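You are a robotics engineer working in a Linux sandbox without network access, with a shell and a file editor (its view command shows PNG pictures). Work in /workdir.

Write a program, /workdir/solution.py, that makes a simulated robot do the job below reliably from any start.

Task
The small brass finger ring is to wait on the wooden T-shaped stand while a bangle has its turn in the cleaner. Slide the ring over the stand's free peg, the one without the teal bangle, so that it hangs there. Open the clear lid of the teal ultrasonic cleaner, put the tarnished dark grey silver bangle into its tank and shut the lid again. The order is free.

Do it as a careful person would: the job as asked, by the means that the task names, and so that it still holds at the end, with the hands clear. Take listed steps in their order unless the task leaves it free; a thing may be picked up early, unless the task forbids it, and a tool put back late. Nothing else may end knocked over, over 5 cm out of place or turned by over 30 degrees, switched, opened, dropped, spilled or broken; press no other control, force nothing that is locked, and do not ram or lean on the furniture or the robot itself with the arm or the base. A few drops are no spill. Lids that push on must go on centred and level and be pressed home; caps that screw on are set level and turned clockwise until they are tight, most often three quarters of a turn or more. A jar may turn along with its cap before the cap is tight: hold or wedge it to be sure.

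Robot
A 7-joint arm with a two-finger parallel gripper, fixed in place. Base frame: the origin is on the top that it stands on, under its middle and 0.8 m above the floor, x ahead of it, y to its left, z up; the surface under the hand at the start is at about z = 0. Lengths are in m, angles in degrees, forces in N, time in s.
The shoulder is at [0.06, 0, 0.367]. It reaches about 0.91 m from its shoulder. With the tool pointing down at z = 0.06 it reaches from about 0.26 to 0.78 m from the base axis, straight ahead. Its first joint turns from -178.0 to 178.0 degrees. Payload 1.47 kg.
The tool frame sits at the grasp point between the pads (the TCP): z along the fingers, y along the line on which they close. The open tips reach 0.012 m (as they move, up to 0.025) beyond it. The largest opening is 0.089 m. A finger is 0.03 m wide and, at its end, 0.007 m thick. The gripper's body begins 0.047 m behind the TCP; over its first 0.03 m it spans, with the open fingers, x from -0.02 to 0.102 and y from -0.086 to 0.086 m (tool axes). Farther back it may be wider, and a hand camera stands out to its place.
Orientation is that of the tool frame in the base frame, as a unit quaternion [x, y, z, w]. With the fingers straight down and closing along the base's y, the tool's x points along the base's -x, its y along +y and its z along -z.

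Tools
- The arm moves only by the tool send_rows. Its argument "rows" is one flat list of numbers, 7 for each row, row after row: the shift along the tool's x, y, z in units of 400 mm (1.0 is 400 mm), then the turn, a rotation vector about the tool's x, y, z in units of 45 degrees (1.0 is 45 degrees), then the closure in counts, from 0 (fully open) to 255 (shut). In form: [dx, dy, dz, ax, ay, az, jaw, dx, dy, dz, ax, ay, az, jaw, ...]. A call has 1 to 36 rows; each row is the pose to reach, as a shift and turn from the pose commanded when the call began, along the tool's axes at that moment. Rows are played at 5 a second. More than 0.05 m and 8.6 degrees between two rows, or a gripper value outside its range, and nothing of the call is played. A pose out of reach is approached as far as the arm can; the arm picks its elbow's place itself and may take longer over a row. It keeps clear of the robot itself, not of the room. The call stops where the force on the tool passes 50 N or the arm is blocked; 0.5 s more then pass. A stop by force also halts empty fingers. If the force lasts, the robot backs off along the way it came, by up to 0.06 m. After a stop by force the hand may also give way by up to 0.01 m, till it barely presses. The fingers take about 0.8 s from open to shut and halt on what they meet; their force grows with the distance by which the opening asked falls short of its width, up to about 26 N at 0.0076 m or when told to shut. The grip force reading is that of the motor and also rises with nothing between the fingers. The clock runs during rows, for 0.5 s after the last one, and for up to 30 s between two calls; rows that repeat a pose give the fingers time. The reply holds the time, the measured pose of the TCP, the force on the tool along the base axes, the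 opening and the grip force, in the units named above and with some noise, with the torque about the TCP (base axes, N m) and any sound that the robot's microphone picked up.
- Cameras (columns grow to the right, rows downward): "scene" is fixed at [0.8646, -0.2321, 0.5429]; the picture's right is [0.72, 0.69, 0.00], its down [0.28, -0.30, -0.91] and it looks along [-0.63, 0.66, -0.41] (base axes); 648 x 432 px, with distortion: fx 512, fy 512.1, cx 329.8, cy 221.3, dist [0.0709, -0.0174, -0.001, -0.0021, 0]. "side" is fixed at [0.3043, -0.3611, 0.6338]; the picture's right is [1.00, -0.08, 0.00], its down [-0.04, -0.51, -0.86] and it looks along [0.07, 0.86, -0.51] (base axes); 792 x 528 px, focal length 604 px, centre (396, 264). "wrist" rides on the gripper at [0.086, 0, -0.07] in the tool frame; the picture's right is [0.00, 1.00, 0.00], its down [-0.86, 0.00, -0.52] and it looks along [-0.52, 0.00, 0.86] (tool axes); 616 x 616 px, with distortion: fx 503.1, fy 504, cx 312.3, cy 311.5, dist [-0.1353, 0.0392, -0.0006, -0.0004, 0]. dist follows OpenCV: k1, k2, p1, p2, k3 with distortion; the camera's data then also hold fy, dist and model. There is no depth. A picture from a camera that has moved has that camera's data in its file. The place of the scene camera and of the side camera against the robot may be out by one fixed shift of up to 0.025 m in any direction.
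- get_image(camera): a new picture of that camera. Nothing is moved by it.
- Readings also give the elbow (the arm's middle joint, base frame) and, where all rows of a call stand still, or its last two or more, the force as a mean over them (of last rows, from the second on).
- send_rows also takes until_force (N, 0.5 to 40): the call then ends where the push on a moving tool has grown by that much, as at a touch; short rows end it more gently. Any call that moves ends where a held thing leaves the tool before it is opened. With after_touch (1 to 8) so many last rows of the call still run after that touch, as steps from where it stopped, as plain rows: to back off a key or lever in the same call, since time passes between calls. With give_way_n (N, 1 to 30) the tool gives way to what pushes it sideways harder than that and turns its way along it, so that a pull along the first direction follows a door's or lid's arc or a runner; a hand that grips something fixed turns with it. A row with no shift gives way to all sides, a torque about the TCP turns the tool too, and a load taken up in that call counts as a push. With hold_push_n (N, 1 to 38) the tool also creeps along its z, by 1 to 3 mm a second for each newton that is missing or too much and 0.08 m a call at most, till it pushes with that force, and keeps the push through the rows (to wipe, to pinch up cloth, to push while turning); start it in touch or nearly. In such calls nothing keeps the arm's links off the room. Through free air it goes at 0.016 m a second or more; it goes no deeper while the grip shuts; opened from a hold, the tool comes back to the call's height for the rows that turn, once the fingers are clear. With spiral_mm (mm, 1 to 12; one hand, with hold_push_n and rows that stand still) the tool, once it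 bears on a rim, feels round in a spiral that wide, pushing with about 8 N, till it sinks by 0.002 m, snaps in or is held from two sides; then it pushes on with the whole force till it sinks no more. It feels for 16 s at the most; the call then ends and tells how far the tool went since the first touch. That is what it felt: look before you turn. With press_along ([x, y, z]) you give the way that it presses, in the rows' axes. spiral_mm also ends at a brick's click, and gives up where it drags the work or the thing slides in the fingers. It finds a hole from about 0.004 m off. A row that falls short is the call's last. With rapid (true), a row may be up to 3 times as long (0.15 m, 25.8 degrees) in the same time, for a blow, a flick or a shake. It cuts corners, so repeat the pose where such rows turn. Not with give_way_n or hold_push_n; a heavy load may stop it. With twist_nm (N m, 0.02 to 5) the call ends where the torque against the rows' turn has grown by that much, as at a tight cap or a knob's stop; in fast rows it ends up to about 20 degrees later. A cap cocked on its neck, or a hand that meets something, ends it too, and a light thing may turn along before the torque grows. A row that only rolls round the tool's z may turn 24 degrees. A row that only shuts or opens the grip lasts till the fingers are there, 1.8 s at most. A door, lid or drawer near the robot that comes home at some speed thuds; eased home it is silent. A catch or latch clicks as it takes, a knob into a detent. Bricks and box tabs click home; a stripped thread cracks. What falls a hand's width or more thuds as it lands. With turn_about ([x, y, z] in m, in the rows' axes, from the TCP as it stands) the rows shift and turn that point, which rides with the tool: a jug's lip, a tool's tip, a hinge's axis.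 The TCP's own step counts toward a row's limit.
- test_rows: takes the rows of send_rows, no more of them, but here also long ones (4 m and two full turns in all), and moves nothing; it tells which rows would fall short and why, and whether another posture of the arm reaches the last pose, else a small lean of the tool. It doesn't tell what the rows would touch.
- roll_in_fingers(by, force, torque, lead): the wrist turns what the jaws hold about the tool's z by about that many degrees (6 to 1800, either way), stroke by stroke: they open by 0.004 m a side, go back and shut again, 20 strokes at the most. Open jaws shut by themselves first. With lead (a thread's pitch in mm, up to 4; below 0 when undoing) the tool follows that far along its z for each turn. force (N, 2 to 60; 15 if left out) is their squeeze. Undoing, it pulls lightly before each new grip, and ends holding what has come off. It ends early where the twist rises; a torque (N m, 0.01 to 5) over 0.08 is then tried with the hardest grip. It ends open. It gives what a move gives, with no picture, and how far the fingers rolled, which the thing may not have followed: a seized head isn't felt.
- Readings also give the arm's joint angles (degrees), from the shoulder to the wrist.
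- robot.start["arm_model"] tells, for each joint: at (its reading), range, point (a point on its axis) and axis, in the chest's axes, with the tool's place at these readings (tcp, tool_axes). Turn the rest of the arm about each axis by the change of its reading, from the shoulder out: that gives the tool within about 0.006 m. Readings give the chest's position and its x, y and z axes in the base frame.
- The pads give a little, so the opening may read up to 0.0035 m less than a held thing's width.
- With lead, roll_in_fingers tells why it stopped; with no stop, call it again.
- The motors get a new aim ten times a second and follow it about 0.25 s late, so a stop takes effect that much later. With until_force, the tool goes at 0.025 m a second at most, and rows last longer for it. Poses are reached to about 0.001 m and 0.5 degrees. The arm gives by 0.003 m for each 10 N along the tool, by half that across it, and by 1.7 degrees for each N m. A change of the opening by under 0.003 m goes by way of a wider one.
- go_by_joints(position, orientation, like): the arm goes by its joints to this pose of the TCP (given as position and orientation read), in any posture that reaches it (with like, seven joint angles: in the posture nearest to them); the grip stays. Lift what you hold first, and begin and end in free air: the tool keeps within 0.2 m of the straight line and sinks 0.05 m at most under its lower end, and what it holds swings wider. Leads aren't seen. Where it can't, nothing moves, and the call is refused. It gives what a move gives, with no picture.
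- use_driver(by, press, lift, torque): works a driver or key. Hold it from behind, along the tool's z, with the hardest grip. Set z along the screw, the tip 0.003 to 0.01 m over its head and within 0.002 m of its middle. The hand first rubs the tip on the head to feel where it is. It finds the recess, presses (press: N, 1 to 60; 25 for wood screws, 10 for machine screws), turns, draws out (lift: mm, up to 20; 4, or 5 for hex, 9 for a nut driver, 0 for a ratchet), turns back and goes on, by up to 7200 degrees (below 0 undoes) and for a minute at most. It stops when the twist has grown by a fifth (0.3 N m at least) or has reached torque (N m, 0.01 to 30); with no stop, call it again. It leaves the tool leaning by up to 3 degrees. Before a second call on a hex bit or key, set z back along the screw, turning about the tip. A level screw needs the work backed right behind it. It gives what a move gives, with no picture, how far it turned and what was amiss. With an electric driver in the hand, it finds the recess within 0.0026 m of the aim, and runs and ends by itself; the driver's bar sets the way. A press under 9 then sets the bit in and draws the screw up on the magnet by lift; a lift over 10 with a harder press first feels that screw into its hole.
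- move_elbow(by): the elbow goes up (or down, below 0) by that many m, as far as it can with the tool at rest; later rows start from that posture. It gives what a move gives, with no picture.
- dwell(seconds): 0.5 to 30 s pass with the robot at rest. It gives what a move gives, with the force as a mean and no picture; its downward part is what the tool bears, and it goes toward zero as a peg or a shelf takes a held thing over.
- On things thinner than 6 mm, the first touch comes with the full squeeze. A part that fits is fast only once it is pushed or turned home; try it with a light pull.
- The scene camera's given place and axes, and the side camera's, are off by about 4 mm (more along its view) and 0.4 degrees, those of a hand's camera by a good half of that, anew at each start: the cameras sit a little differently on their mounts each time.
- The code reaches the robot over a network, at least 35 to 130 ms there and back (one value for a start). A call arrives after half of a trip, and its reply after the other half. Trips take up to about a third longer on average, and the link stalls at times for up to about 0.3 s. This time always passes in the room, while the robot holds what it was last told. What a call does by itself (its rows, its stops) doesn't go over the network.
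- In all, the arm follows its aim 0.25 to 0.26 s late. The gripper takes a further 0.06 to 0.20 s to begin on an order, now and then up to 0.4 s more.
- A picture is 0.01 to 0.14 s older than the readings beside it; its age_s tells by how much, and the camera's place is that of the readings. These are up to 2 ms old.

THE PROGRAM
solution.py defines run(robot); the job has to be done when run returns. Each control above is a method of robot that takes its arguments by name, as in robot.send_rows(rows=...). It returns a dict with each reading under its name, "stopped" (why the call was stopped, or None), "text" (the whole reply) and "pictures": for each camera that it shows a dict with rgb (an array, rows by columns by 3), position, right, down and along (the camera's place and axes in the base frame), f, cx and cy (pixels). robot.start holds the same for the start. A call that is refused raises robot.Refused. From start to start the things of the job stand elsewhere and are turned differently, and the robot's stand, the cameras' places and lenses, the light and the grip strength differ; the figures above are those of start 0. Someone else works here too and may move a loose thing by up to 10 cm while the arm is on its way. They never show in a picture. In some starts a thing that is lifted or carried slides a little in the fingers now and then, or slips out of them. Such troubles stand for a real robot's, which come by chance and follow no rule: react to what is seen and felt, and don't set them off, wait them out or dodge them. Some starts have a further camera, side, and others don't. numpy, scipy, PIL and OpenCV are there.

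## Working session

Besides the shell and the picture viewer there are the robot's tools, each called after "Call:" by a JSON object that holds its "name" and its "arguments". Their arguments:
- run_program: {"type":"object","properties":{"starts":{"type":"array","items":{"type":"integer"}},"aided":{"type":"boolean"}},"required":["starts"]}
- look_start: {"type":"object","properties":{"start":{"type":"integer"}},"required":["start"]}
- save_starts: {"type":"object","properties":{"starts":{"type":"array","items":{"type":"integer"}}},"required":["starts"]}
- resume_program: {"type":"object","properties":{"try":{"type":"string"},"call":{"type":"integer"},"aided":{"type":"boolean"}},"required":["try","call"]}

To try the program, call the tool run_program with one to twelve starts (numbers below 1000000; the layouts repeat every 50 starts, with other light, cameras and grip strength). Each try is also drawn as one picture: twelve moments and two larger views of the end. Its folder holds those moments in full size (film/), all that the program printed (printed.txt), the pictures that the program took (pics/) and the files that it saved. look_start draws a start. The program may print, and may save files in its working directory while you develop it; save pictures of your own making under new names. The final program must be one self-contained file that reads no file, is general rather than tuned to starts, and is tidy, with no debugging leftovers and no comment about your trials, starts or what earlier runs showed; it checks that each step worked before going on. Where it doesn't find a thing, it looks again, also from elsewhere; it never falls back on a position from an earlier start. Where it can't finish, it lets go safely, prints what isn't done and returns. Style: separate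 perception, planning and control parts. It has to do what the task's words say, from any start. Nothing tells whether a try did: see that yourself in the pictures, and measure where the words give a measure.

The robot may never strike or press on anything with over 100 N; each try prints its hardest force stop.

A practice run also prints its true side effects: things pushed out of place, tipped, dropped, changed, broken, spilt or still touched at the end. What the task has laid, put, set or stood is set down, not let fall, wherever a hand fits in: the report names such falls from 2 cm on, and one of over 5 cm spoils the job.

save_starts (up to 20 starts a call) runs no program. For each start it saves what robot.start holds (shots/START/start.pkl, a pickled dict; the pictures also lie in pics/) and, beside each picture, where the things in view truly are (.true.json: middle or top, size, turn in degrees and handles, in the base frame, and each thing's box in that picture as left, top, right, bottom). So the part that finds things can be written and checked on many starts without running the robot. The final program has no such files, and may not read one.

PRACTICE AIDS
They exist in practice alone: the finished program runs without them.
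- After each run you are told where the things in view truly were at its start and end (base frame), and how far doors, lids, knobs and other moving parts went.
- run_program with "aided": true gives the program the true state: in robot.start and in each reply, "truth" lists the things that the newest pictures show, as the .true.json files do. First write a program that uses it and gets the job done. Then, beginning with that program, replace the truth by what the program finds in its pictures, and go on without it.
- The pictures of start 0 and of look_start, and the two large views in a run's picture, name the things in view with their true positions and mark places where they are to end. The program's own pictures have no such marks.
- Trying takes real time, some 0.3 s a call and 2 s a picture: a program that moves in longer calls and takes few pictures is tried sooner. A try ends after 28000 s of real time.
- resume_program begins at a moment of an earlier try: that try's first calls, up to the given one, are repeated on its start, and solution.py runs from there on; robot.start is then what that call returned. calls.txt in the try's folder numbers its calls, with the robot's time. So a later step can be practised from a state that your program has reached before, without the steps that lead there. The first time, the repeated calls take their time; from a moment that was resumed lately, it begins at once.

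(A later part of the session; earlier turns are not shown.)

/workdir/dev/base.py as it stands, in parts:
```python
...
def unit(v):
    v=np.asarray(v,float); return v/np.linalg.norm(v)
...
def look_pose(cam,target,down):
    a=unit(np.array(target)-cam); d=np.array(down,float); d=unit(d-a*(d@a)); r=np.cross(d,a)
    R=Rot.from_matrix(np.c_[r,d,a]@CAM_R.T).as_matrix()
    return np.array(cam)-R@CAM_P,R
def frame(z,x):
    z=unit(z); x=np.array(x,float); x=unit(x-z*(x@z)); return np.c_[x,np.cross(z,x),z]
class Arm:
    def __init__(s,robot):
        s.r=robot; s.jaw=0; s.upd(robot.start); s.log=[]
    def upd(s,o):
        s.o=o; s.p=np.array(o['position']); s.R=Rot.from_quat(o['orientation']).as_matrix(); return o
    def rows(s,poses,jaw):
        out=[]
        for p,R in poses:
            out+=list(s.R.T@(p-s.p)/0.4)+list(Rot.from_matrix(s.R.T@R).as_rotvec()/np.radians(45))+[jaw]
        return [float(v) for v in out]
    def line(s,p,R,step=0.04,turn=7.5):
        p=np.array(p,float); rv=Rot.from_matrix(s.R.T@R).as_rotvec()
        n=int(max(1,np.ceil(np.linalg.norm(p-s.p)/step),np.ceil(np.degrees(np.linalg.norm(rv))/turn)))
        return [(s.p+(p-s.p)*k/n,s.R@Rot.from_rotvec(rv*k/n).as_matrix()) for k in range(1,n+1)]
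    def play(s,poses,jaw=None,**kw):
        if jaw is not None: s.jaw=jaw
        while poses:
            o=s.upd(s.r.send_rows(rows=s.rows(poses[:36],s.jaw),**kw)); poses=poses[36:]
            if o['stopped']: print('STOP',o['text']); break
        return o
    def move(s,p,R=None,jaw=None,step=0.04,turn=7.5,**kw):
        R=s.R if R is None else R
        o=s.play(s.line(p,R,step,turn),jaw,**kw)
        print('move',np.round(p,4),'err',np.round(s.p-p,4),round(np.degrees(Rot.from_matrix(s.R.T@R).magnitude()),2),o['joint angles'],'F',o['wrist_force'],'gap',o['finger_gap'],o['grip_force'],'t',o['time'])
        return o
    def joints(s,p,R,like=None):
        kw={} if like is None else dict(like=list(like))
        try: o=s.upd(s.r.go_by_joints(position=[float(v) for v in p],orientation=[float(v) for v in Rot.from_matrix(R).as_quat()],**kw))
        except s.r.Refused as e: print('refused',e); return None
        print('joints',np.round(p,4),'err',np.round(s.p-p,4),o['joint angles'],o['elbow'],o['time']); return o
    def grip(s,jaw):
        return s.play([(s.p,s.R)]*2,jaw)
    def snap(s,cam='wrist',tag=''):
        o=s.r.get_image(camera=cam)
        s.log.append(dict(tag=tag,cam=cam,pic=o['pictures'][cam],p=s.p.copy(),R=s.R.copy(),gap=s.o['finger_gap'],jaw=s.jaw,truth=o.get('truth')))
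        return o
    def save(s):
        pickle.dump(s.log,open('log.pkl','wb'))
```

Call:
{"name": "run_program", "arguments": {"starts": [0], "aided": true}}

```text
start 0: the program ran to its end; ended at 58 s after 61 calls; force stops 0; side effects: none; picture: runs/003_start0/film.png
truly, at the start (base frame, m): grimy brass ring middle [0.384, 0.232, 0.002], turned 72.0 degrees; right peg of the stand top [0.447, 0.43, 0.215], turned 0.0 degrees; cleaner's lid middle [0.56, 0.358, 0.095], turned to -0.0 degrees (shut 0.0, open 100.0); grimy silver bangle middle [0.461, 0.187, 0.002], turned -96.0 degrees; cleaner's tank top [0.56, 0.36, 0.035], turned 0.0 degrees; enamelled bangle middle [0.343, 0.444, 0.191], turned 0.0 degrees; findings dish middle [0.34, 0.16, 0.014], turned 0.0 degrees; ear wire middle [0.411, 0.125, 0.001], turned 64.0 degrees
truly, at the end (base frame, m): grimy brass ring middle [0.384, 0.232, 0.002], turned 72.0 degrees; right peg of the stand top [0.447, 0.43, 0.215], turned 0.0 degrees; cleaner's lid middle [0.56, 0.358, 0.095], turned to -0.0 degrees (shut 0.0, open 100.0); grimy silver bangle middle [0.461, 0.187, 0.002], turned -96.0 degrees; ear wire middle [0.411, 0.125, 0.001], turned 64.0 degrees; findings dish middle [0.34, 0.16, 0.014], turned 0.0 degrees; small wooden bead middle [0.269, 0.152, 0.002], turned -113.0 degrees; small glass bead middle [0.286, 0.166, 0.002], turned 168.0 degrees; ear wire middle [0.241, 0.147, 0.001], turned 98.0 degrees; small wooden bead middle [0.267, 0.167, 0.002], turned 80.0 degrees; small glass bead middle [0.215, 0.151, 0.002], turned -86.0 degrees
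truly, parts that move: cleaner's lid turns from 0 (shut) to 100 (open) degrees: -0 at the start, -0 to -0 on the way, -0 at the end; cleaner's time key slides from 0 (shut) to 2 (open) mm: -0 at the start, -0 to -0 on the way, -0 at the end; threaded glass bead turns from -152 (shut) to 168 (open) degrees: -0 at the start, -0 to -0 on the way, -0 at the end; cleaner's start key slides from 0 (shut) to 2 (open) mm: -0 at the start, -0 to -0 on the way, -0 at the end; UV lamp's drawer slides from 0 (shut) to 85 (open) mm: 0 at the start, 0 to 0 on the way, 0 at the end; UV lamp's start key slides from 0 (shut) to 2 (open) mm: -0 at the start, -0 to -0 on the way, -0 at the end; earring hook turns from -100 (shut) to 100 (open) degrees: -0 at the start, -0 to -0 on the way, -0 at the end
[0.4, 0.4, -0.7] gap 0.0886 0.0 t 13.6
move [0.45 0.4  0.26] err [-0.0008  0.001  -0.0004] 0.56 [56.9, 20.7, -12.7, 102.0, 5.9, 57.7, -138.0] F [-0.4, 0.0, 0.4] gap 0.0886 0.2 t 14.9
move [0.45 0.25 0.33] err [ 0.0018 -0.0006 -0.0024] 0.4 [49.4, -1.0, -16.7, 118.0, -0.7, 62.9, -147.2] F [0.4, -0.2, 0.4] gap 0.0886 0.0 t 16.6
move [0.5  0.25 0.33] err [ 0.0009  0.0006 -0.0001] 0.14 [46.8, 7.2, -18.2, 108.2, 2.5, 64.7, -62.2] F [0.8, -0.3, 0.1] gap 0.0886 0.0 t 19.8
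move [0.56   0.307  0.2242] err [-0.0022 -0.0001  0.0012] 0.23 [35.3, 22.9, -13.4, 110.5, 53.6, 46.4, -104.5] F [0.5, 0.3, 0.2] gap 0.0886 0.1 t 22.1
move [0.56   0.1895 0.1764] err [ 0.0032  0.0007 -0.0004] 0.17 [4.5, 38.0, -8.7, 111.2, 81.3, 80.3, -148.6] F [0.0, -0.1, 0.0] gap 0.0886 0.0 t 24.1
move [0.56   0.202  0.1081] err [ 0.0026 -0.0008  0.0005] 0.4 [0.0, 55.9, -5.3, 101.7, 86.9, 90.1, -157.8] F [0.5, 0.5, 0.4] gap 0.0886 0.1 t 25.9
move [0.45 0.25 0.3 ] err [-0.0016 -0.0003 -0.002 ] 0.4 [3.9, 11.9, -2.4, 138.0, 88.9, 85.2, -149.5] F [0.1, 0.5, -0.5] gap 0.0886 0.0 t 27.9
move [0.393 0.22  0.26 ] err [-0.0001  0.0014  0.0038] 0.49 [-0.1, 15.1, -4.6, 146.4, 86.2, 92.5, -162.0] F [0.2, 0.1, 0.1] gap 0.0886 0.1 t 28.9
move [0.447 0.34  0.215] err [-0.0016  0.0011 -0.0023] 0.43 [11.5, 31.9, 3.1, 130.6, 102.9, 84.4, -162.9] F [0.5, 0.3, -0.1] gap 0.0886 0.1 t 30.5
move [0.4  0.22 0.26] err [-0.0019 -0.0025 -0.0008] 0.23 [0.6, 17.0, -6.1, 144.9, 85.7, 93.4, -162.0] F [-0.2, 0.1, -0.6] gap 0.0886 0.0 t 32.2
move [0.3556 0.2956 0.2109] err [ 0.0015 -0.0009  0.0006] 0.33 [52.4, 43.8, -13.9, 162.0, 169.0, 134.7, -175.2] F [-0.3, 0.8, 0.3] gap 0.0886 0.0 t 34.4
move [0.5499 0.3308 0.2092] err [-0.0085 -0.0011 -0.0013] 3.82 [18.6, 101.0, -45.8, 24.9, 138.2, 138.9, -111.8] F [0.1, 0.2, -0.7] gap 0.0886 0.0 t 37.8
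move [0.45 0.15 0.35] err [-0.0021  0.0007  0.001 ] 0.44 [58.3, 43.2, -83.2, 135.6, 97.8, 137.1, -147.2] F [0.7, 0.5, 0.4] gap 0.0886 0.1 t 40.1
move [0.4  0.   0.35] err [ 0.0018 -0.0023  0.0021] 0.47 [82.0, 84.2, -127.3, 130.9, 59.2, 112.5, -147.3] F [0.0, 0.7, -0.2] gap 0.0886 0.0 t 43.2
move [ 0.36 -0.06  0.36] err [ 0.0005 -0.0018  0.0009] 0.14 [77.9, 80.5, -130.7, 135.4, 52.6, 109.6, -157.7] F [0.5, 1.1, 0.8] gap 0.0886 0.1 t 44.2
0 0.0886 0.0 45.2
60 0.068 0.0 46.7
128 0.044 0.2 48.2
180 0.026 0.1 49.8
220 0.012 0.1 51.3
255 0.0 20.8 52.6
move [ 0.36 -0.06  0.36] err [ 0.0001  0.0004 -0.0002] 0.38 [63.2, 96.8, -135.9, 133.5, 59.4, 126.5, -77.8] F [0.4, 0.0, 0.0] gap 0.0888 0.1 t 57.9
```

```bash
cd /workdir; ls runs/003_start0 runs/003_start0/pics | head -80; head -c 5000 runs/003_start0/printed.txt; head -20 runs/003_start0/calls.txt
cat > dev/sheet.py <<'E'
import sys,pickle,cv2,numpy as np
def sheet(ims,cols,out,size=None):
    if size: ims=[cv2.resize(i,None,fx=size/max(i.shape[:2]),fy=size/max(i.shape[:2]),interpolation=cv2.INTER_AREA if size<max(i.shape[:2]) else cv2.INTER_CUBIC) for i in ims]
    h=max(i.shape[0] for i in ims); w=max(i.shape[1] for i in ims); rows=-(-len(ims)//cols)
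    S=np.zeros((rows*h,cols*w,3),np.uint8)
    for k,i in enumerate(ims): S[k//cols*h:k//cols*h+i.shape[0],k%cols*w:k%cols*w+i.shape[1]]=i
    cv2.imwrite(out,S,[cv2.IMWRITE_JPEG_QUALITY,92])
if __name__=='__main__':
    L=pickle.load(open(sys.argv[1]+'/log.pkl','rb')); idx=eval(sys.argv[2]); cols=int(sys.argv[3]); size=int(sys.argv[4]) if len(sys.argv)>4 else None
    ims=[]
    for k in idx:
        im=L[k]['pic']['rgb'][:,:,::-1].copy(); cv2.putText(im,f"{k} {L[k]['tag']}",(5,20),0,0.6,(0,0,255),2); ims.append(im)
    sheet(ims,cols,'v/a.jpg',size)
E
python dev/sheet.py runs/003_start0 "[2,3,4,7,8,9,10,12,15]" 3
```

```text
runs/003_start0:
calls.txt
film
film.png
log.pkl
pics
printed.txt
solution.py

runs/003_start0/pics:
000_scene.json
000_scene.png
000_side.json
000_side.png
000_wrist.json
000_wrist.png
002_wrist.json
002_wrist.png
004_wrist.json
004_wrist.png
006_wrist.json
006_wrist.png
009_wrist.json
009_wrist.png
012_wrist.json
012_wrist.png
015_wrist.json
015_wrist.png
017_wrist.json
017_wrist.png
019_wrist.json
019_wrist.png
024_wrist.json
024_wrist.png
026_wrist.json
026_wrist.png
029_wrist.json
029_wrist.png
032_wrist.json
032_wrist.png
034_wrist.json
034_wrist.png
035_side.json
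035_side.png
036_scene.json
036_scene.png
039_wrist.json
039_wrist.png
042_wrist.json
042_wrist.png
048_side.json
048_side.png
049_wrist.json
049_wrist.png
051_side.json
051_side.png
052_wrist.json
052_wrist.png
054_side.json
054_side.png
055_wrist.json
055_wrist.png
058_side.json
058_side.png
059_wrist.json
059_wrist.png
061_side.json
061_side.png
062_wrist.json
062_wrist.png
064_side.json
064_side.png
065_wrist.json
065_wrist.png
069_side.json
069_side.png
move [0.4  0.15 0.35] err [-0.0019  0.0026 -0.0017] 0.26 [73.9, -27.9, -42.7, 132.4, -19.7, 70.2, -138.3] F [0.4, -0.1, -1.4] gap 0.0886 0.0 t 1.2
time: 1.2
position: [0.3981, 0.1526, 0.3483]
orientation: [0.0, 1.0, -0.001, -0.002]
wrist_force: [0.4, -0.1, -1.4]
torque: [0.03, 0.0, 0.01]
finger_gap: 0.0886
grip_force: 0.0
joint angles: [73.9, -27.9, -42.7, 132.4, -19.7, 70.2, -138.3]
elbow: [0.0682, -0.108, 0.6453]
joints allow a turn about the tool's z of: [330.0, -80.0]
chest position: [-0.0001, 0.0001, 0.367]
chest axes: [[1.0, 0.0, 0.0], [0.0, 1.0, 0.0], [0.0, 0.0, 1.0]]
dict_keys(['stopped', 'text', 'time', 'position', 'orientation', 'wrist_force', 'torque', 'finger_gap', 'grip_force', 'joint angles', 'elbow', "joints allow a turn about the tool's z of", 'chest position', 'chest axes', 'truth', 'pictures']) []
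taken dict_keys(['stopped', 'text', 'taken', 'truth', 'pictures'])
move [0.384 0.232 0.1  ] err [ 0.0036 -0.0014  0.0013] 0.0 [79.2, 20.2, -40.0, 142.0, 30.9, 25.6, -167.5] F [0.1, 0.9, 0.3] gap 0.0886 0.0 t 3.4
move [0.384 0.232 0.04 ] err [ 0.0007  0.0005 -0.0003] 0.16 [60.0, 28.8, -18.6, 139.9, 35.6, 15.3, -171.0] F [-0.5, 0.6, -0.3] gap 0.0886 0.1 t 4.4
move [0.461 0.187 0.08 ] err [ 0.0008 -0.0008  0.0014] 0.16 [40.5, 24.2, -14.1, 134.0, 15.0, 23.0, -166.1] F [-0.8, 0.2, 0.5] gap 0.0886 0.0 t 6.4
move [0.5  0.25 0.25] err [-0.0024 -0.0003 -0.0012] 0.16 [44.9, 11.9, -16.0, 116.3, 4.0, 52.4, -153.2] F [1.1, -0.4, -0.9] gap 0.0886 0.1 t 8.8
move [0.56 0.29 0.16] err [ 0.0027 -0.0001  0.0011] 0.16 [42.7, 33.5, -14.7, 100.5, 10.8, 47.5, -157.1] F [-0.2, -0.1, 0.3] gap 0.0886 0.0 t 10.7
move [0.56 0.29 0.3 ] err [-0.0031 -0.0039 -0.0014] 0.16 [44.6, 22.0, -17.5, 94.0, 7.1, 65.1, -154.7] F [0.0, 0.6, -0.8] gap 0.0886 0.1 t 12.2
move [0.45 0.4  0.3 ] err [0.0003 0.0042 0.0038] 0.38 [55.6, 18.9, -11.1, 96.8, 3.8, 64.6, -136.2] F [0.4, 0.4, -0.7] gap 0.0886 0.0 t 13.6
move [0.45 0.4  0.26] err [-0.0008  0.001  -0.0004] 0.56 [56.9, 20.7, -12.7, 102.0, 5.9, 57.7, -138.0] F [-0.4, 0.0, 0.4] gap 0.0886 0.2 t 14.9
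move [0.45 0.25 0.33] err [ 0.0018 -0.0006 -0.0024] 0.4 [49.4, -1.0, -16.7, 118.0, -0.7, 62.9, -147.2] F [0.4, -0.2, 0.4] gap 0.0886 0.0 t 16.6
move [0.5  0.25 0.33] err [ 0.0009  0.0006 -0.0001] 0.14 [46.8, 7.2, -18.2, 108.2, 2.5, 64.7, -62.2] F [0.8, -0.3, 0.1] gap 0.0886 0.0 t 19.8
move [0.56   0.307  0.2242] err [-0.0022 -0.0001  0.0012] 0.23 [35.3, 22.9, -13.4, 110.5, 53.6, 46.4, -104.5] F [0.5, 0.3, 0.2] gap 0.0886 0.1 t 22.1
move [0.56   0.1895 0.1764] err [ 0.0032  0.0007 -0.0004] 0.17 [4.5, 38.0, -8.7, 111.2, 81.3, 80.3, -148.6] F [0.0, -0.1, 0.0] gap 0.0886 0.0 t 24.1
move [0.56   0.202  0.1081] err [ 0.0026 -0.0008  0.0005] 0.4 [0.0, 55.9, -5.3, 101.7, 86.9, 90.1, -157.8] F [0.5, 0.5, 0.4] gap 0.0886 0.1 t 25.9
move [0.45 0.25 0.3 ] err [-0.0016 -0.0003 -0.002 ] 0.4 [3.9, 11.9, -2.4, 138.0, 88.9, 85.2, -149.5] F [0.1, 0.5, -0.5] gap 0.0886 0.0 t 27.9
move [0.393 0.22  0.26 ] err [-0.0001  0.0014  0.0038] 0.49 [-0.1, 15.1, -4.6, 146.4, 86.2, 92.5, -162.0] F [0.2, 0.1, 0.1] gap 0.0886 0.1 t 28.9
move [0.447 0.34  0.215] err [-0.0016  0.0011 -0.0023] 0.43 [11.5, 31.9, 3.1, 130.6, 102.9, 84.4, -162.9] F [0.5, 0.3, -0.1] gap 0.0886 0.1 t 30.5
move [0.4  0.22 0.26] err [-0.0019 -0.0025 -0.0008] 0.23 [0.6, 17.0, -6.1, 144.9, 85.7, 93.4, -162.0] F [-0.2, 0.1, -0.6] gap 0.0886 0.0 t 32.2
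move [0.3556 0.2956 0.2109] err [ 0.0015 -0.0009  0.0006] 0.33 [52.4, 43.8, -13.9, 162.0, 169.0, 134.7, -175.2] F [-0.3, 0.8, 0.3] gap 0.0886 0.0 t 34.4
move [0.5499 0.3308 0.2092] err [-0.0085 -0.0011 -0.0013] 3.82 [18.6, 101.0, -45.8, 24.9, 138.2, 138.9, -111.8] F [0.1, 0.2, -0.7] gap 0.0886 0.0 t 37.8
move [0.45 0.15 0.35] err [-0.0021  0.0007  0.001 ] 0.44 [58.3, 43.2, -83.2, 135.6, 97.8, 137.1, -147.2] F [0.7, 0.5, 0.4] gap 0.0886 0.1 t 40.1
move [0.4  0.   0.35] err [ 0.0018 -0.0023  0.0021] 0.47 [82.0, 84.2, -127.3, 130.9, 59.2, 112.5, -147.3] F [0.0, 0.7, -0.2] gap 0.0886 0.0 t 43.2
move [ 0.36 -0.06  0.36] err [ 0.0005 -0.0018  0.0009] 0.14 [77.9, 80.5, -130.7, 135.4, 52.6, 109.6, -157.7] F [0.5, 1.1, 0.8] gap 0.0886 0.1 t 44.2
0 0.0886 0.0 45.2
60 0.068 0.0 46.7
128 0.044 0.2 48.2
180 0.026 0.1 49.8
220 0.012 0.1 51.3
255 0.0 20.8 52.6
move [ 0.36 -0.06  0.36] err [ 0.0001  0.0004 -0.0002] 0.38 [63.2, 96.8, -135.9, 133.5, 59.4, 126.5, -77.8] F [0.4, 0.0, 0.0] gap 0.0888 0.1 t 57.9
1 1.2 s send_rows
2 1.3 s get_image
3 3.4 s send_rows
4 3.5 s get_image
5 4.4 s send_rows
6 4.5 s get_image
7 6.4 s send_rows
8 6.5 s get_image
9 8.8 s send_rows
10 10.7 s send_rows
11 10.8 s get_image
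12 12.2 s send_rows
13 12.2 s get_image
14 13.6 s send_rows
15 13.7 s get_image
16 14.9 s send_rows
17 15.0 s get_image
18 16.6 s send_rows
19 19.8 s send_rows
20 22.1 s send_rows
```

View /workdir/v/a.jpg

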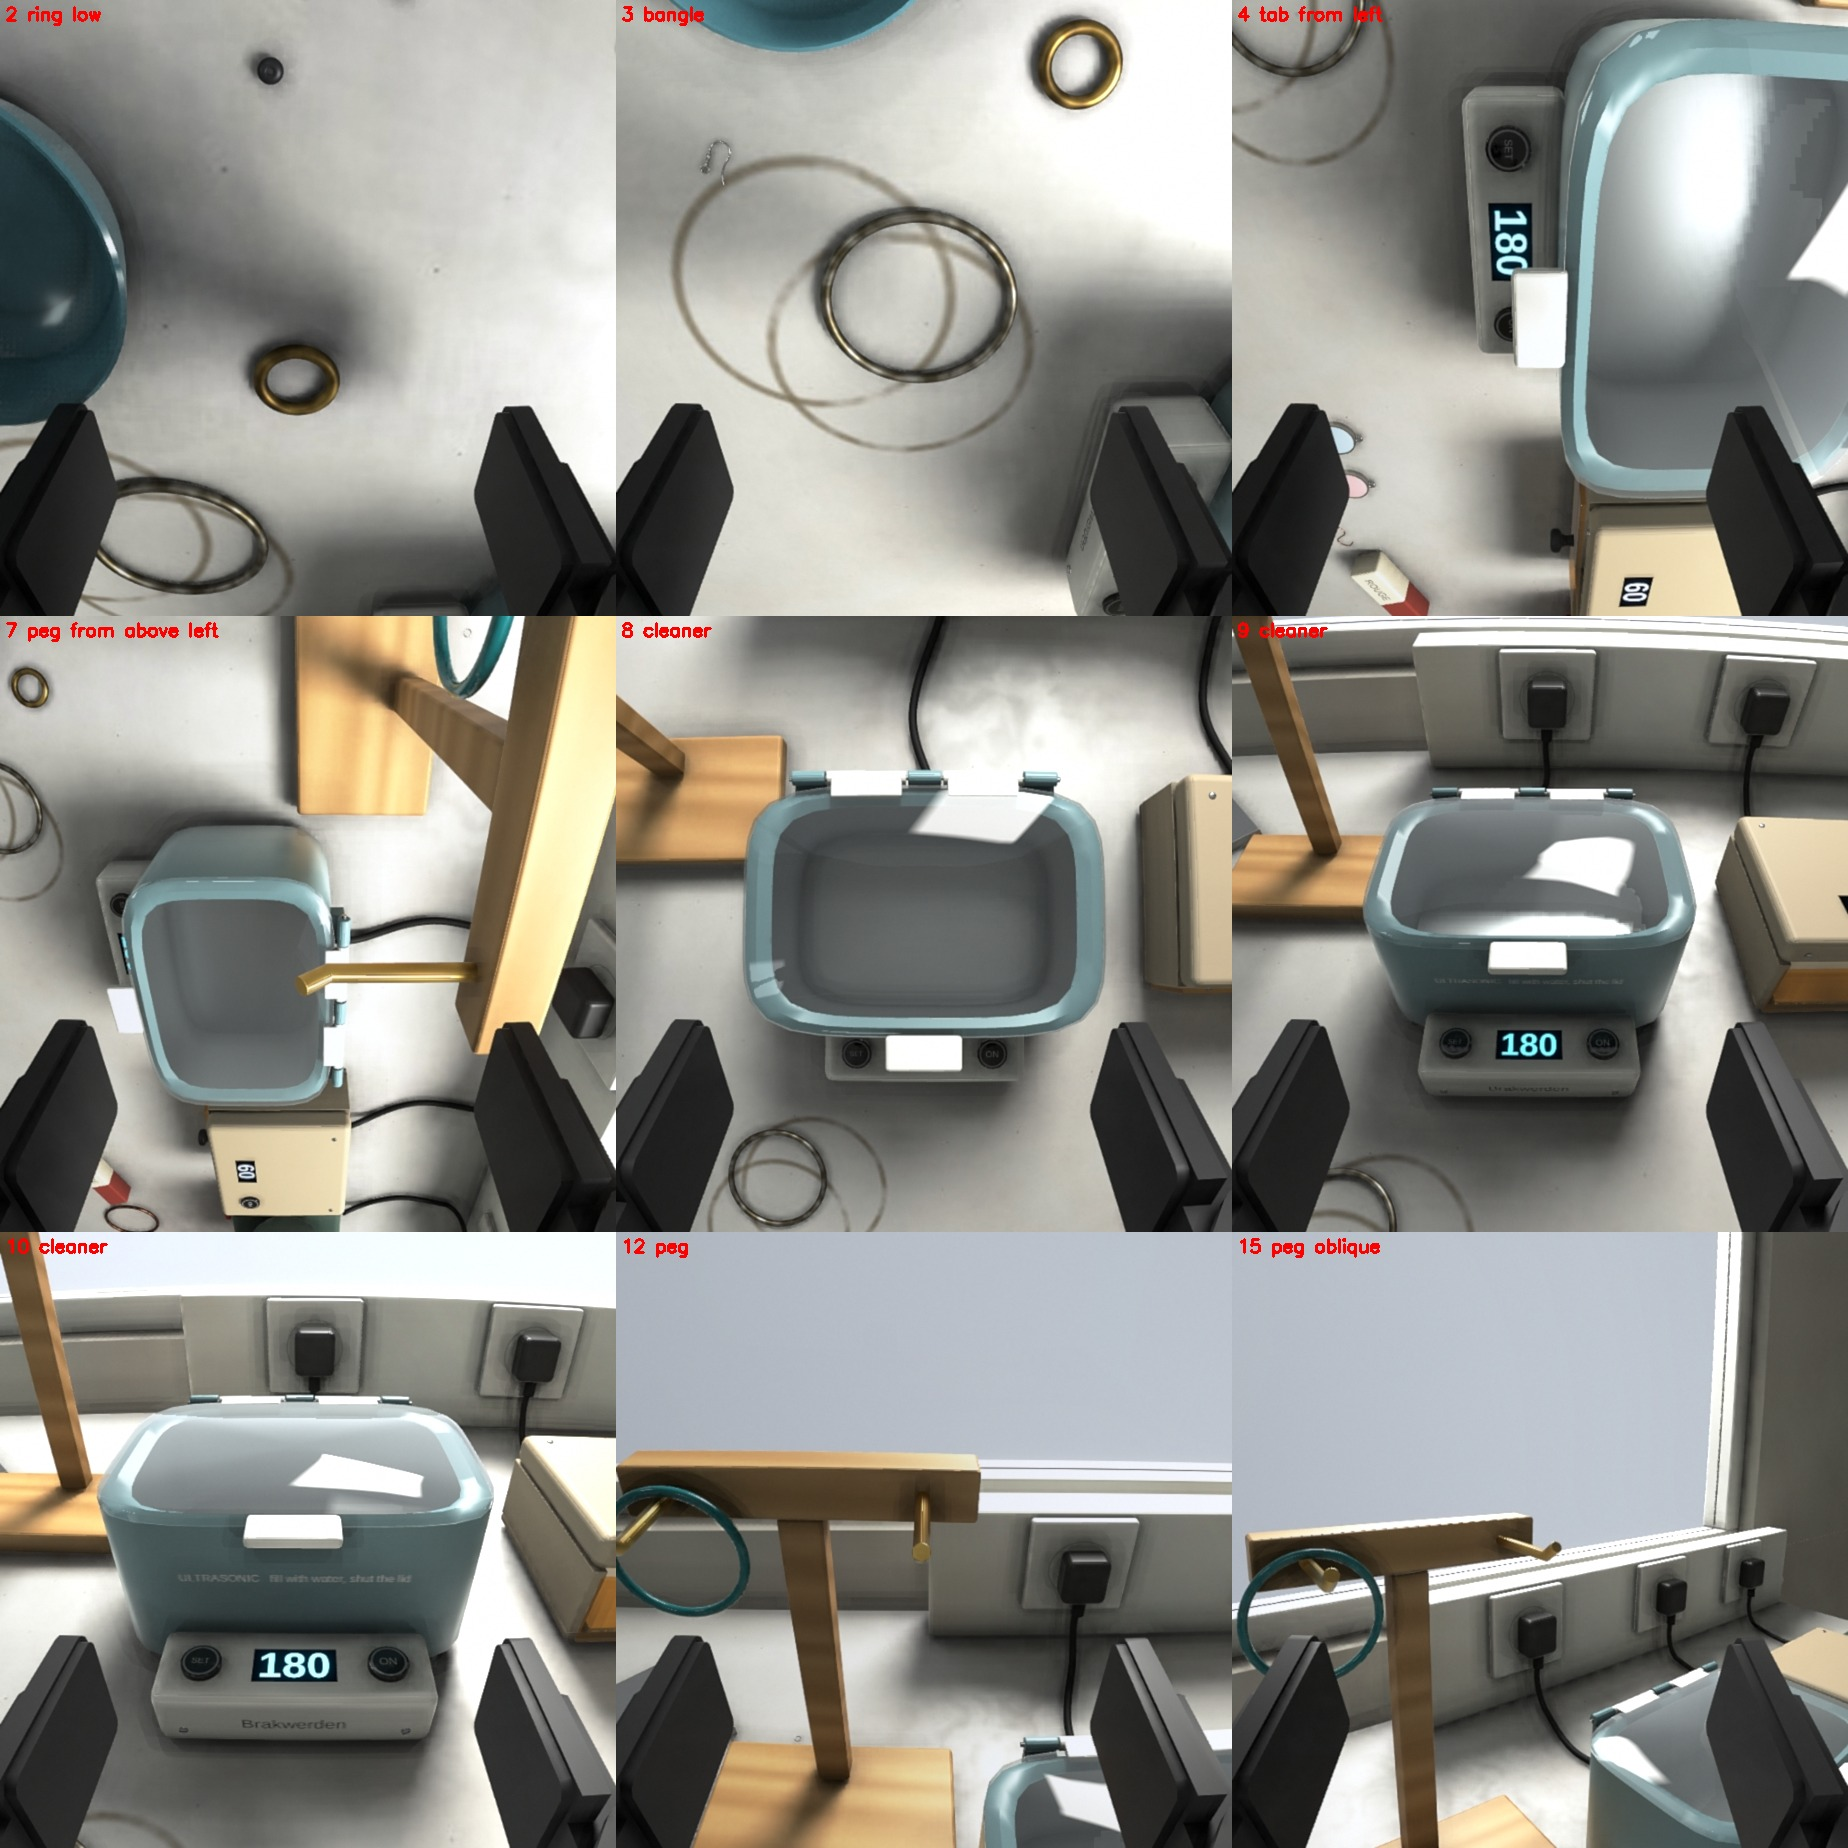

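```bash
cd /workdir; python - <<'E'
import pickle,cv2,numpy as np,sys
sys.path.insert(0,'dev')
from sheet import sheet
L=pickle.load(open('runs/003_start0/log.pkl','rb'))
print([(k,l['tag'],l['cam']) for k,l in enumerate(L)])
ims=[L[k]['pic']['rgb'][:,:,::-1][:470,200:670] for k in (17,19,21,23,27,29)]+[L[k]['pic']['rgb'][:,:,::-1] for k in (20,24,28)]
sheet(ims,3,'v/a.jpg',560)
E
```

```text
[(0, 'first', 'wrist'), (1, 'ring', 'wrist'), (2, 'ring low', 'wrist'), (3, 'bangle', 'wrist'), (4, 'tab from left', 'wrist'), (5, 'tab from left', 'wrist'), (6, 'peg from above left', 'wrist'), (7, 'peg from above left', 'wrist'), (8, 'cleaner', 'wrist'), (9, 'cleaner', 'wrist'), (10, 'cleaner', 'wrist'), (11, 'stand', 'wrist'), (12, 'peg', 'wrist'), (13, '', 'side'), (14, '', 'scene'), (15, 'peg oblique', 'wrist'), (16, 'peg oblique', 'wrist'), (17, 'jaw0', 'side'), (18, 'jaw0', 'wrist'), (19, 'jaw60', 'side'), (20, 'jaw60', 'wrist'), (21, 'jaw128', 'side'), (22, 'jaw128', 'wrist'), (23, 'jaw180', 'side'), (24, 'jaw180', 'wrist'), (25, 'jaw220', 'side'), (26, 'jaw220', 'wrist'), (27, 'jaw255', 'side'), (28, 'jaw255', 'wrist'), (29, 'profile', 'side')]
```

View /workdir/v/a.jpg

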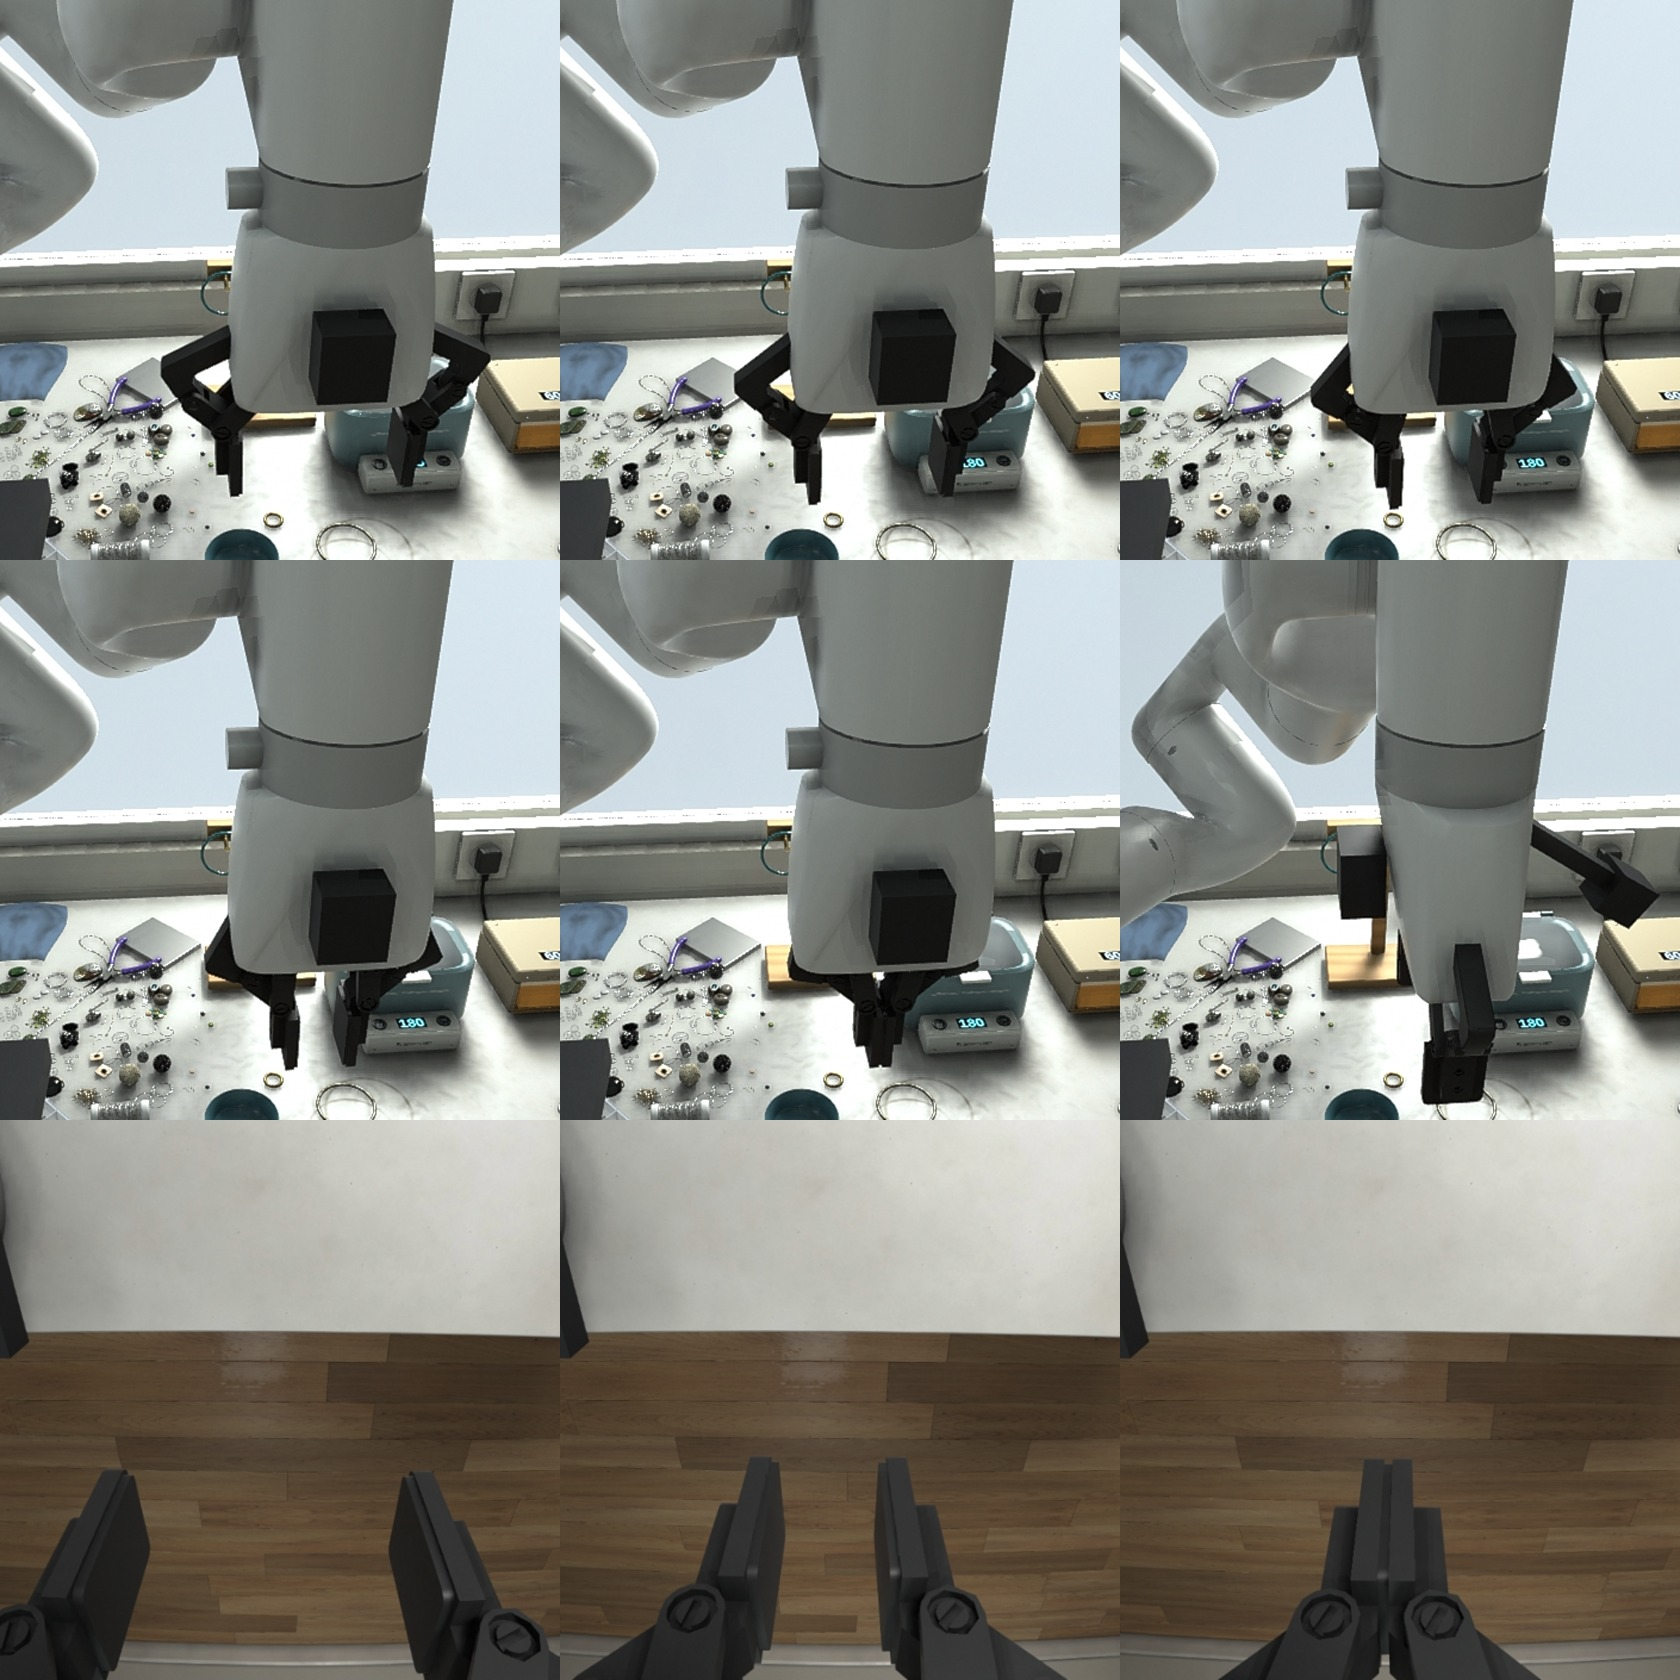

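```bash
cd /workdir; python - <<'E'
import pickle,cv2,numpy as np,sys
from scipy.spatial.transform import Rotation as Rot
sys.path.insert(0,'dev')
from sheet import sheet
L=pickle.load(open('runs/003_start0/log.pkl','rb'))
for l in L[:13]:
    p=l['pic']; Rc=np.c_[p['right'],p['down'],p['along']]
    print(np.round(l['R'].T@(p['position']-l['p']),4),np.round(l['R'].T@Rc[:,2],4),np.round(l['R'].T@Rc[:,0],4),p['age_s'])
ims=[]
for i in (0,1,2,5,13,15,18,25):
    s=pickle.load(open(f'shots/{i}/start.pkl','rb'));im=s['pictures']['wrist']['rgb'][:,:,::-1]
    im=np.hstack([im[390:,:140],im[390:,-160:]]); im=(255*(im/255.)**0.55).astype(np.uint8)
    im=cv2.resize(im,None,fx=1.5,fy=1.5); 
    cv2.line(im,(0,24),(900,24),(0,0,255),1);cv2.line(im,(175,0),(175,400),(0,0,255),1);cv2.line(im,(237,0),(237,400),(0,0,255),1)
    ims.append(im)
sheet(ims,4,'v/a.jpg')
E
```

```text
[ 0.0868  0.0002 -0.0703] [-5.184e-01 -2.000e-04  8.551e-01] [6.e-04 1.e+00 6.e-04] 0.034
[ 0.0865  0.     -0.0701] [-0.518   0.0011  0.8554] [ 1.4e-03  1.0e+00 -4.0e-04] 0.026
[ 0.0867 -0.0002 -0.0708] [-5.161e-01 -7.000e-04  8.565e-01] [0.0014 1.     0.0017] 0.032
[ 0.0868  0.0001 -0.0702] [-5.164e-01 -5.000e-04  8.564e-01] [4.e-04 1.e+00 8.e-04] 0.021
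[ 0.0863  0.0004 -0.0704] [-5.169e-01 -2.000e-04  8.560e-01] [-0.e+00  1.e+00  2.e-04] 0.042
[ 0.0857  0.0003 -0.0707] [-5.174e-01 -3.000e-04  8.557e-01] [-2.e-04  1.e+00  1.e-04] 0.048
[ 0.0869  0.0009 -0.0706] [-0.5159  0.0016  0.8565] [ 3.e-03  1.e+00 -2.e-04] 0.02
[ 0.0863  0.0002 -0.0706] [-0.5172  0.0016  0.8559] [ 1.700e-03  9.999e-01 -9.000e-04] 0.03
[ 0.0862 -0.0005 -0.0701] [-5.182e-01 -3.000e-04  8.552e-01] [7.e-04 1.e+00 7.e-04] 0.046
[ 0.0859 -0.0006 -0.07  ] [-5.180e-01 -6.000e-04  8.555e-01] [-8.e-04  1.e+00  3.e-04] 0.044
[ 0.0863 -0.0007 -0.0699] [-5.177e-01 -4.000e-04  8.556e-01] [8.e-04 1.e+00 9.e-04] 0.043
[ 0.0855 -0.0005 -0.0698] [-0.5176 -0.0018  0.8556] [-0.0015  1.      0.0012] 0.035
[ 0.086  -0.0004 -0.0701] [-5.178e-01  8.000e-04  8.555e-01] [-0.0011  1.     -0.0015] 0.024
```

View /workdir/v/a.jpg

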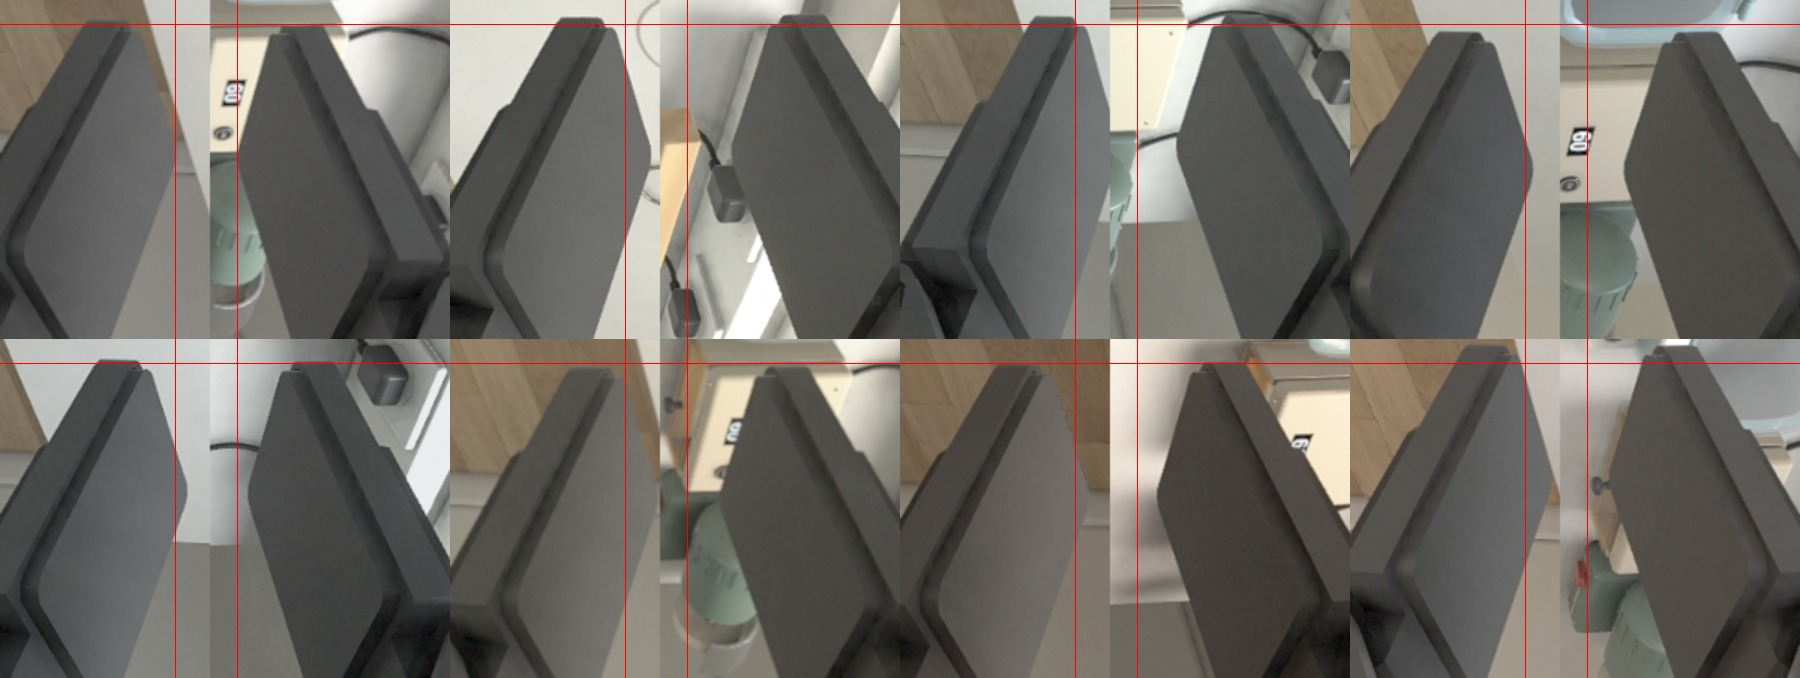

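```bash
cd /workdir && python - <<'E'
s=open('dev/base.py').read()
s=s.replace("s.r=robot; s.jaw=0; s.upd(robot.start); s.log=[]","s.r=robot; s.jaw=0; s.upd(robot.start); s.log=[]; s.cp,s.cR=s.p,s.R")
s=s.replace("out+=list(s.R.T@(p-s.p)/0.4)+list(Rot.from_matrix(s.R.T@R).as_rotvec()","out+=list(s.cR.T@(p-s.cp)/0.4)+list(Rot.from_matrix(s.cR.T@R).as_rotvec()")
s=s.replace("rv=Rot.from_matrix(s.R.T@R).as_rotvec()","rv=Rot.from_matrix(s.cR.T@R).as_rotvec()").replace("np.linalg.norm(p-s.p)/step","np.linalg.norm(p-s.cp)/step")
s=s.replace("[(s.p+(p-s.p)*k/n,s.R@Rot","[(s.cp+(p-s.cp)*k/n,s.cR@Rot")
s=s.replace("**kw)); poses=poses[36:]","**kw)); s.cp,s.cR=poses[:36][-1]; poses=poses[36:]")
s=s.replace("print('STOP',o['text']); break","print('STOP',o['text']); s.cp,s.cR=s.p,s.R; break")
s=s.replace("R=s.R if R is None else R\n        o=s.play(s.line(p,R,step,turn),jaw,**kw)","R=s.cR if R is None else R\n        L=s.line(p,R,step,turn); o=s.play(L+[L[-1]]*settle,jaw,**kw)").replace("step=0.04,turn=7.5,**kw","step=0.04,turn=7.5,settle=3,**kw")
s=s.replace("        print('joints'","        s.cp,s.cR=np.array(p),R\n        print('joints'").replace("s.play([(s.p,s.R)]*2,jaw)","s.play([(s.cp,s.cR)]*2,jaw)")
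open('dev/base.py','w').write(s)
E
cat > dev/e2.py <<'E'
def rel(a):
    o=a.snap(); a.log.pop(); p=o['pictures']['wrist']; Rc=np.c_[p['right'],p['down'],p['along']]
    print('   cam-cmd',np.round(a.cR.T@(p['position']-a.cp),4),np.round(a.cR.T@Rc[:,2],4),'cam-meas',np.round(a.R.T@(p['position']-a.p),4))
def run(robot):
    a=Arm(robot)
    D=frame([0,0,-1],[-1,0,0])
    for k in range(3):
        a.upd(robot.dwell(seconds=0.5)); print(a.p,a.o['orientation'],a.o['joint angles']); rel(a)
    a.move([0.4,0.15,0.35],D,settle=0)
    for k in range(4):
        rel(a); a.upd(robot.dwell(seconds=0.5)); print(a.p,a.o['orientation'],a.o['joint angles'])
    a.move([0.5,0.1,0.15],D,settle=0)
    for k in range(4):
        rel(a); a.upd(robot.dwell(seconds=0.5)); print(a.p,a.o['orientation'],a.o['joint angles'])
    for d in (0.001,0.002,0.003,0.004,0.003,0.002,0.001,0):
        a.move([0.5+d,0.1,0.15]); rel(a)
    print(robot.test_rows(rows=a.rows([(np.array([0.85,0.1,0.05]),D)],0)))
    a.joints([0.45,0.1,0.3],frame([0,0,-1],[1,0,0]),[15,0,0,110,0,70,0]); print(a.o['text']); rel(a)
    a.upd(robot.dwell(seconds=0.5)); print(a.p,a.o['orientation'],a.o['joint angles'])
    # views of the clutter for mount calibration
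    for az in (0,60,120,180,-60,-120):
        x=np.array([np.cos(np.radians(az)),np.sin(np.radians(az)),0])
        for tilt,dist in ((0,0.3),(0.5,0.25)):
            t=np.array([0.27,0.3,0]); cam=t+dist*unit([0,0,1]+tilt*x)
            p,R=look_pose(cam,t,-x-[0,0,1])
            if az in (0,60,-60) and 0: continue
            if tilt==0:
                a.move(a.cp*[1,1,0]+[0,0,0.33]); a.joints(p*[1,1,0]+[0,0,0.33],R,[50,0,0,130,0,50,(50-az+180)%360-180])
            if az in (0,60) and tilt: continue
            a.move(p,R); a.snap(tag='calib')
    a.move(a.cp*[1,1,0]+[0,0,0.33])
    a.joints([0.45,0.3,0.35],frame([0,0,-1],[1,0,0]),[35,0,0,110,0,70,35])
    X=frame([0,0,-1],[1,0,0])
    a.move([0.43,0.41,0.28],X); a.snap(tag='peg from right')
    a.move([0.47,0.41,0.26],X); a.snap(tag='peg from right')
    a.move([0.38,0.42,0.36],X); a.snap(tag='stand top')
    a.move([0.56,0.30,0.30],X)
    a.move([0.56,0.28,0.13],X); a.snap(tag='tab from right')
    a.move([0.56,0.28,0.30],X)
    a.joints([0.45,0.25,0.35],frame([0,0,-1],[0,-1,0]),[30,0,0,110,0,70,120])
    a.move([0.56,0.35,0.2]); a.snap(tag='tank from front')
    a.move([0.50,0.28,0.3]); a.snap(tag='both from front')
    a.move([0.42,0.33,0.28]); a.snap(tag='stand from front')
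    a.move([0.42,0.25,0.35])
    # side-on views with level tool
    S=frame([0.4,1,0],[1,0,0])
    a.joints([0.45,0.2,0.3],S,[10,20,0,130,80,80,-60])
    a.move([0.44,0.35,0.215]); a.snap(tag='peg side-on')
    a.move([0.42,0.25,0.215]); a.move([0.52,0.22,0.10]); a.snap(tag='tab side-on')
    a.move([0.545,0.255,0.095]); a.snap(tag='tab side-on'); a.snap('side'); a.snap('scene')
    a.save()
E
cat dev/base.py dev/e2.py > solution.py
```

```text
(no output)
```

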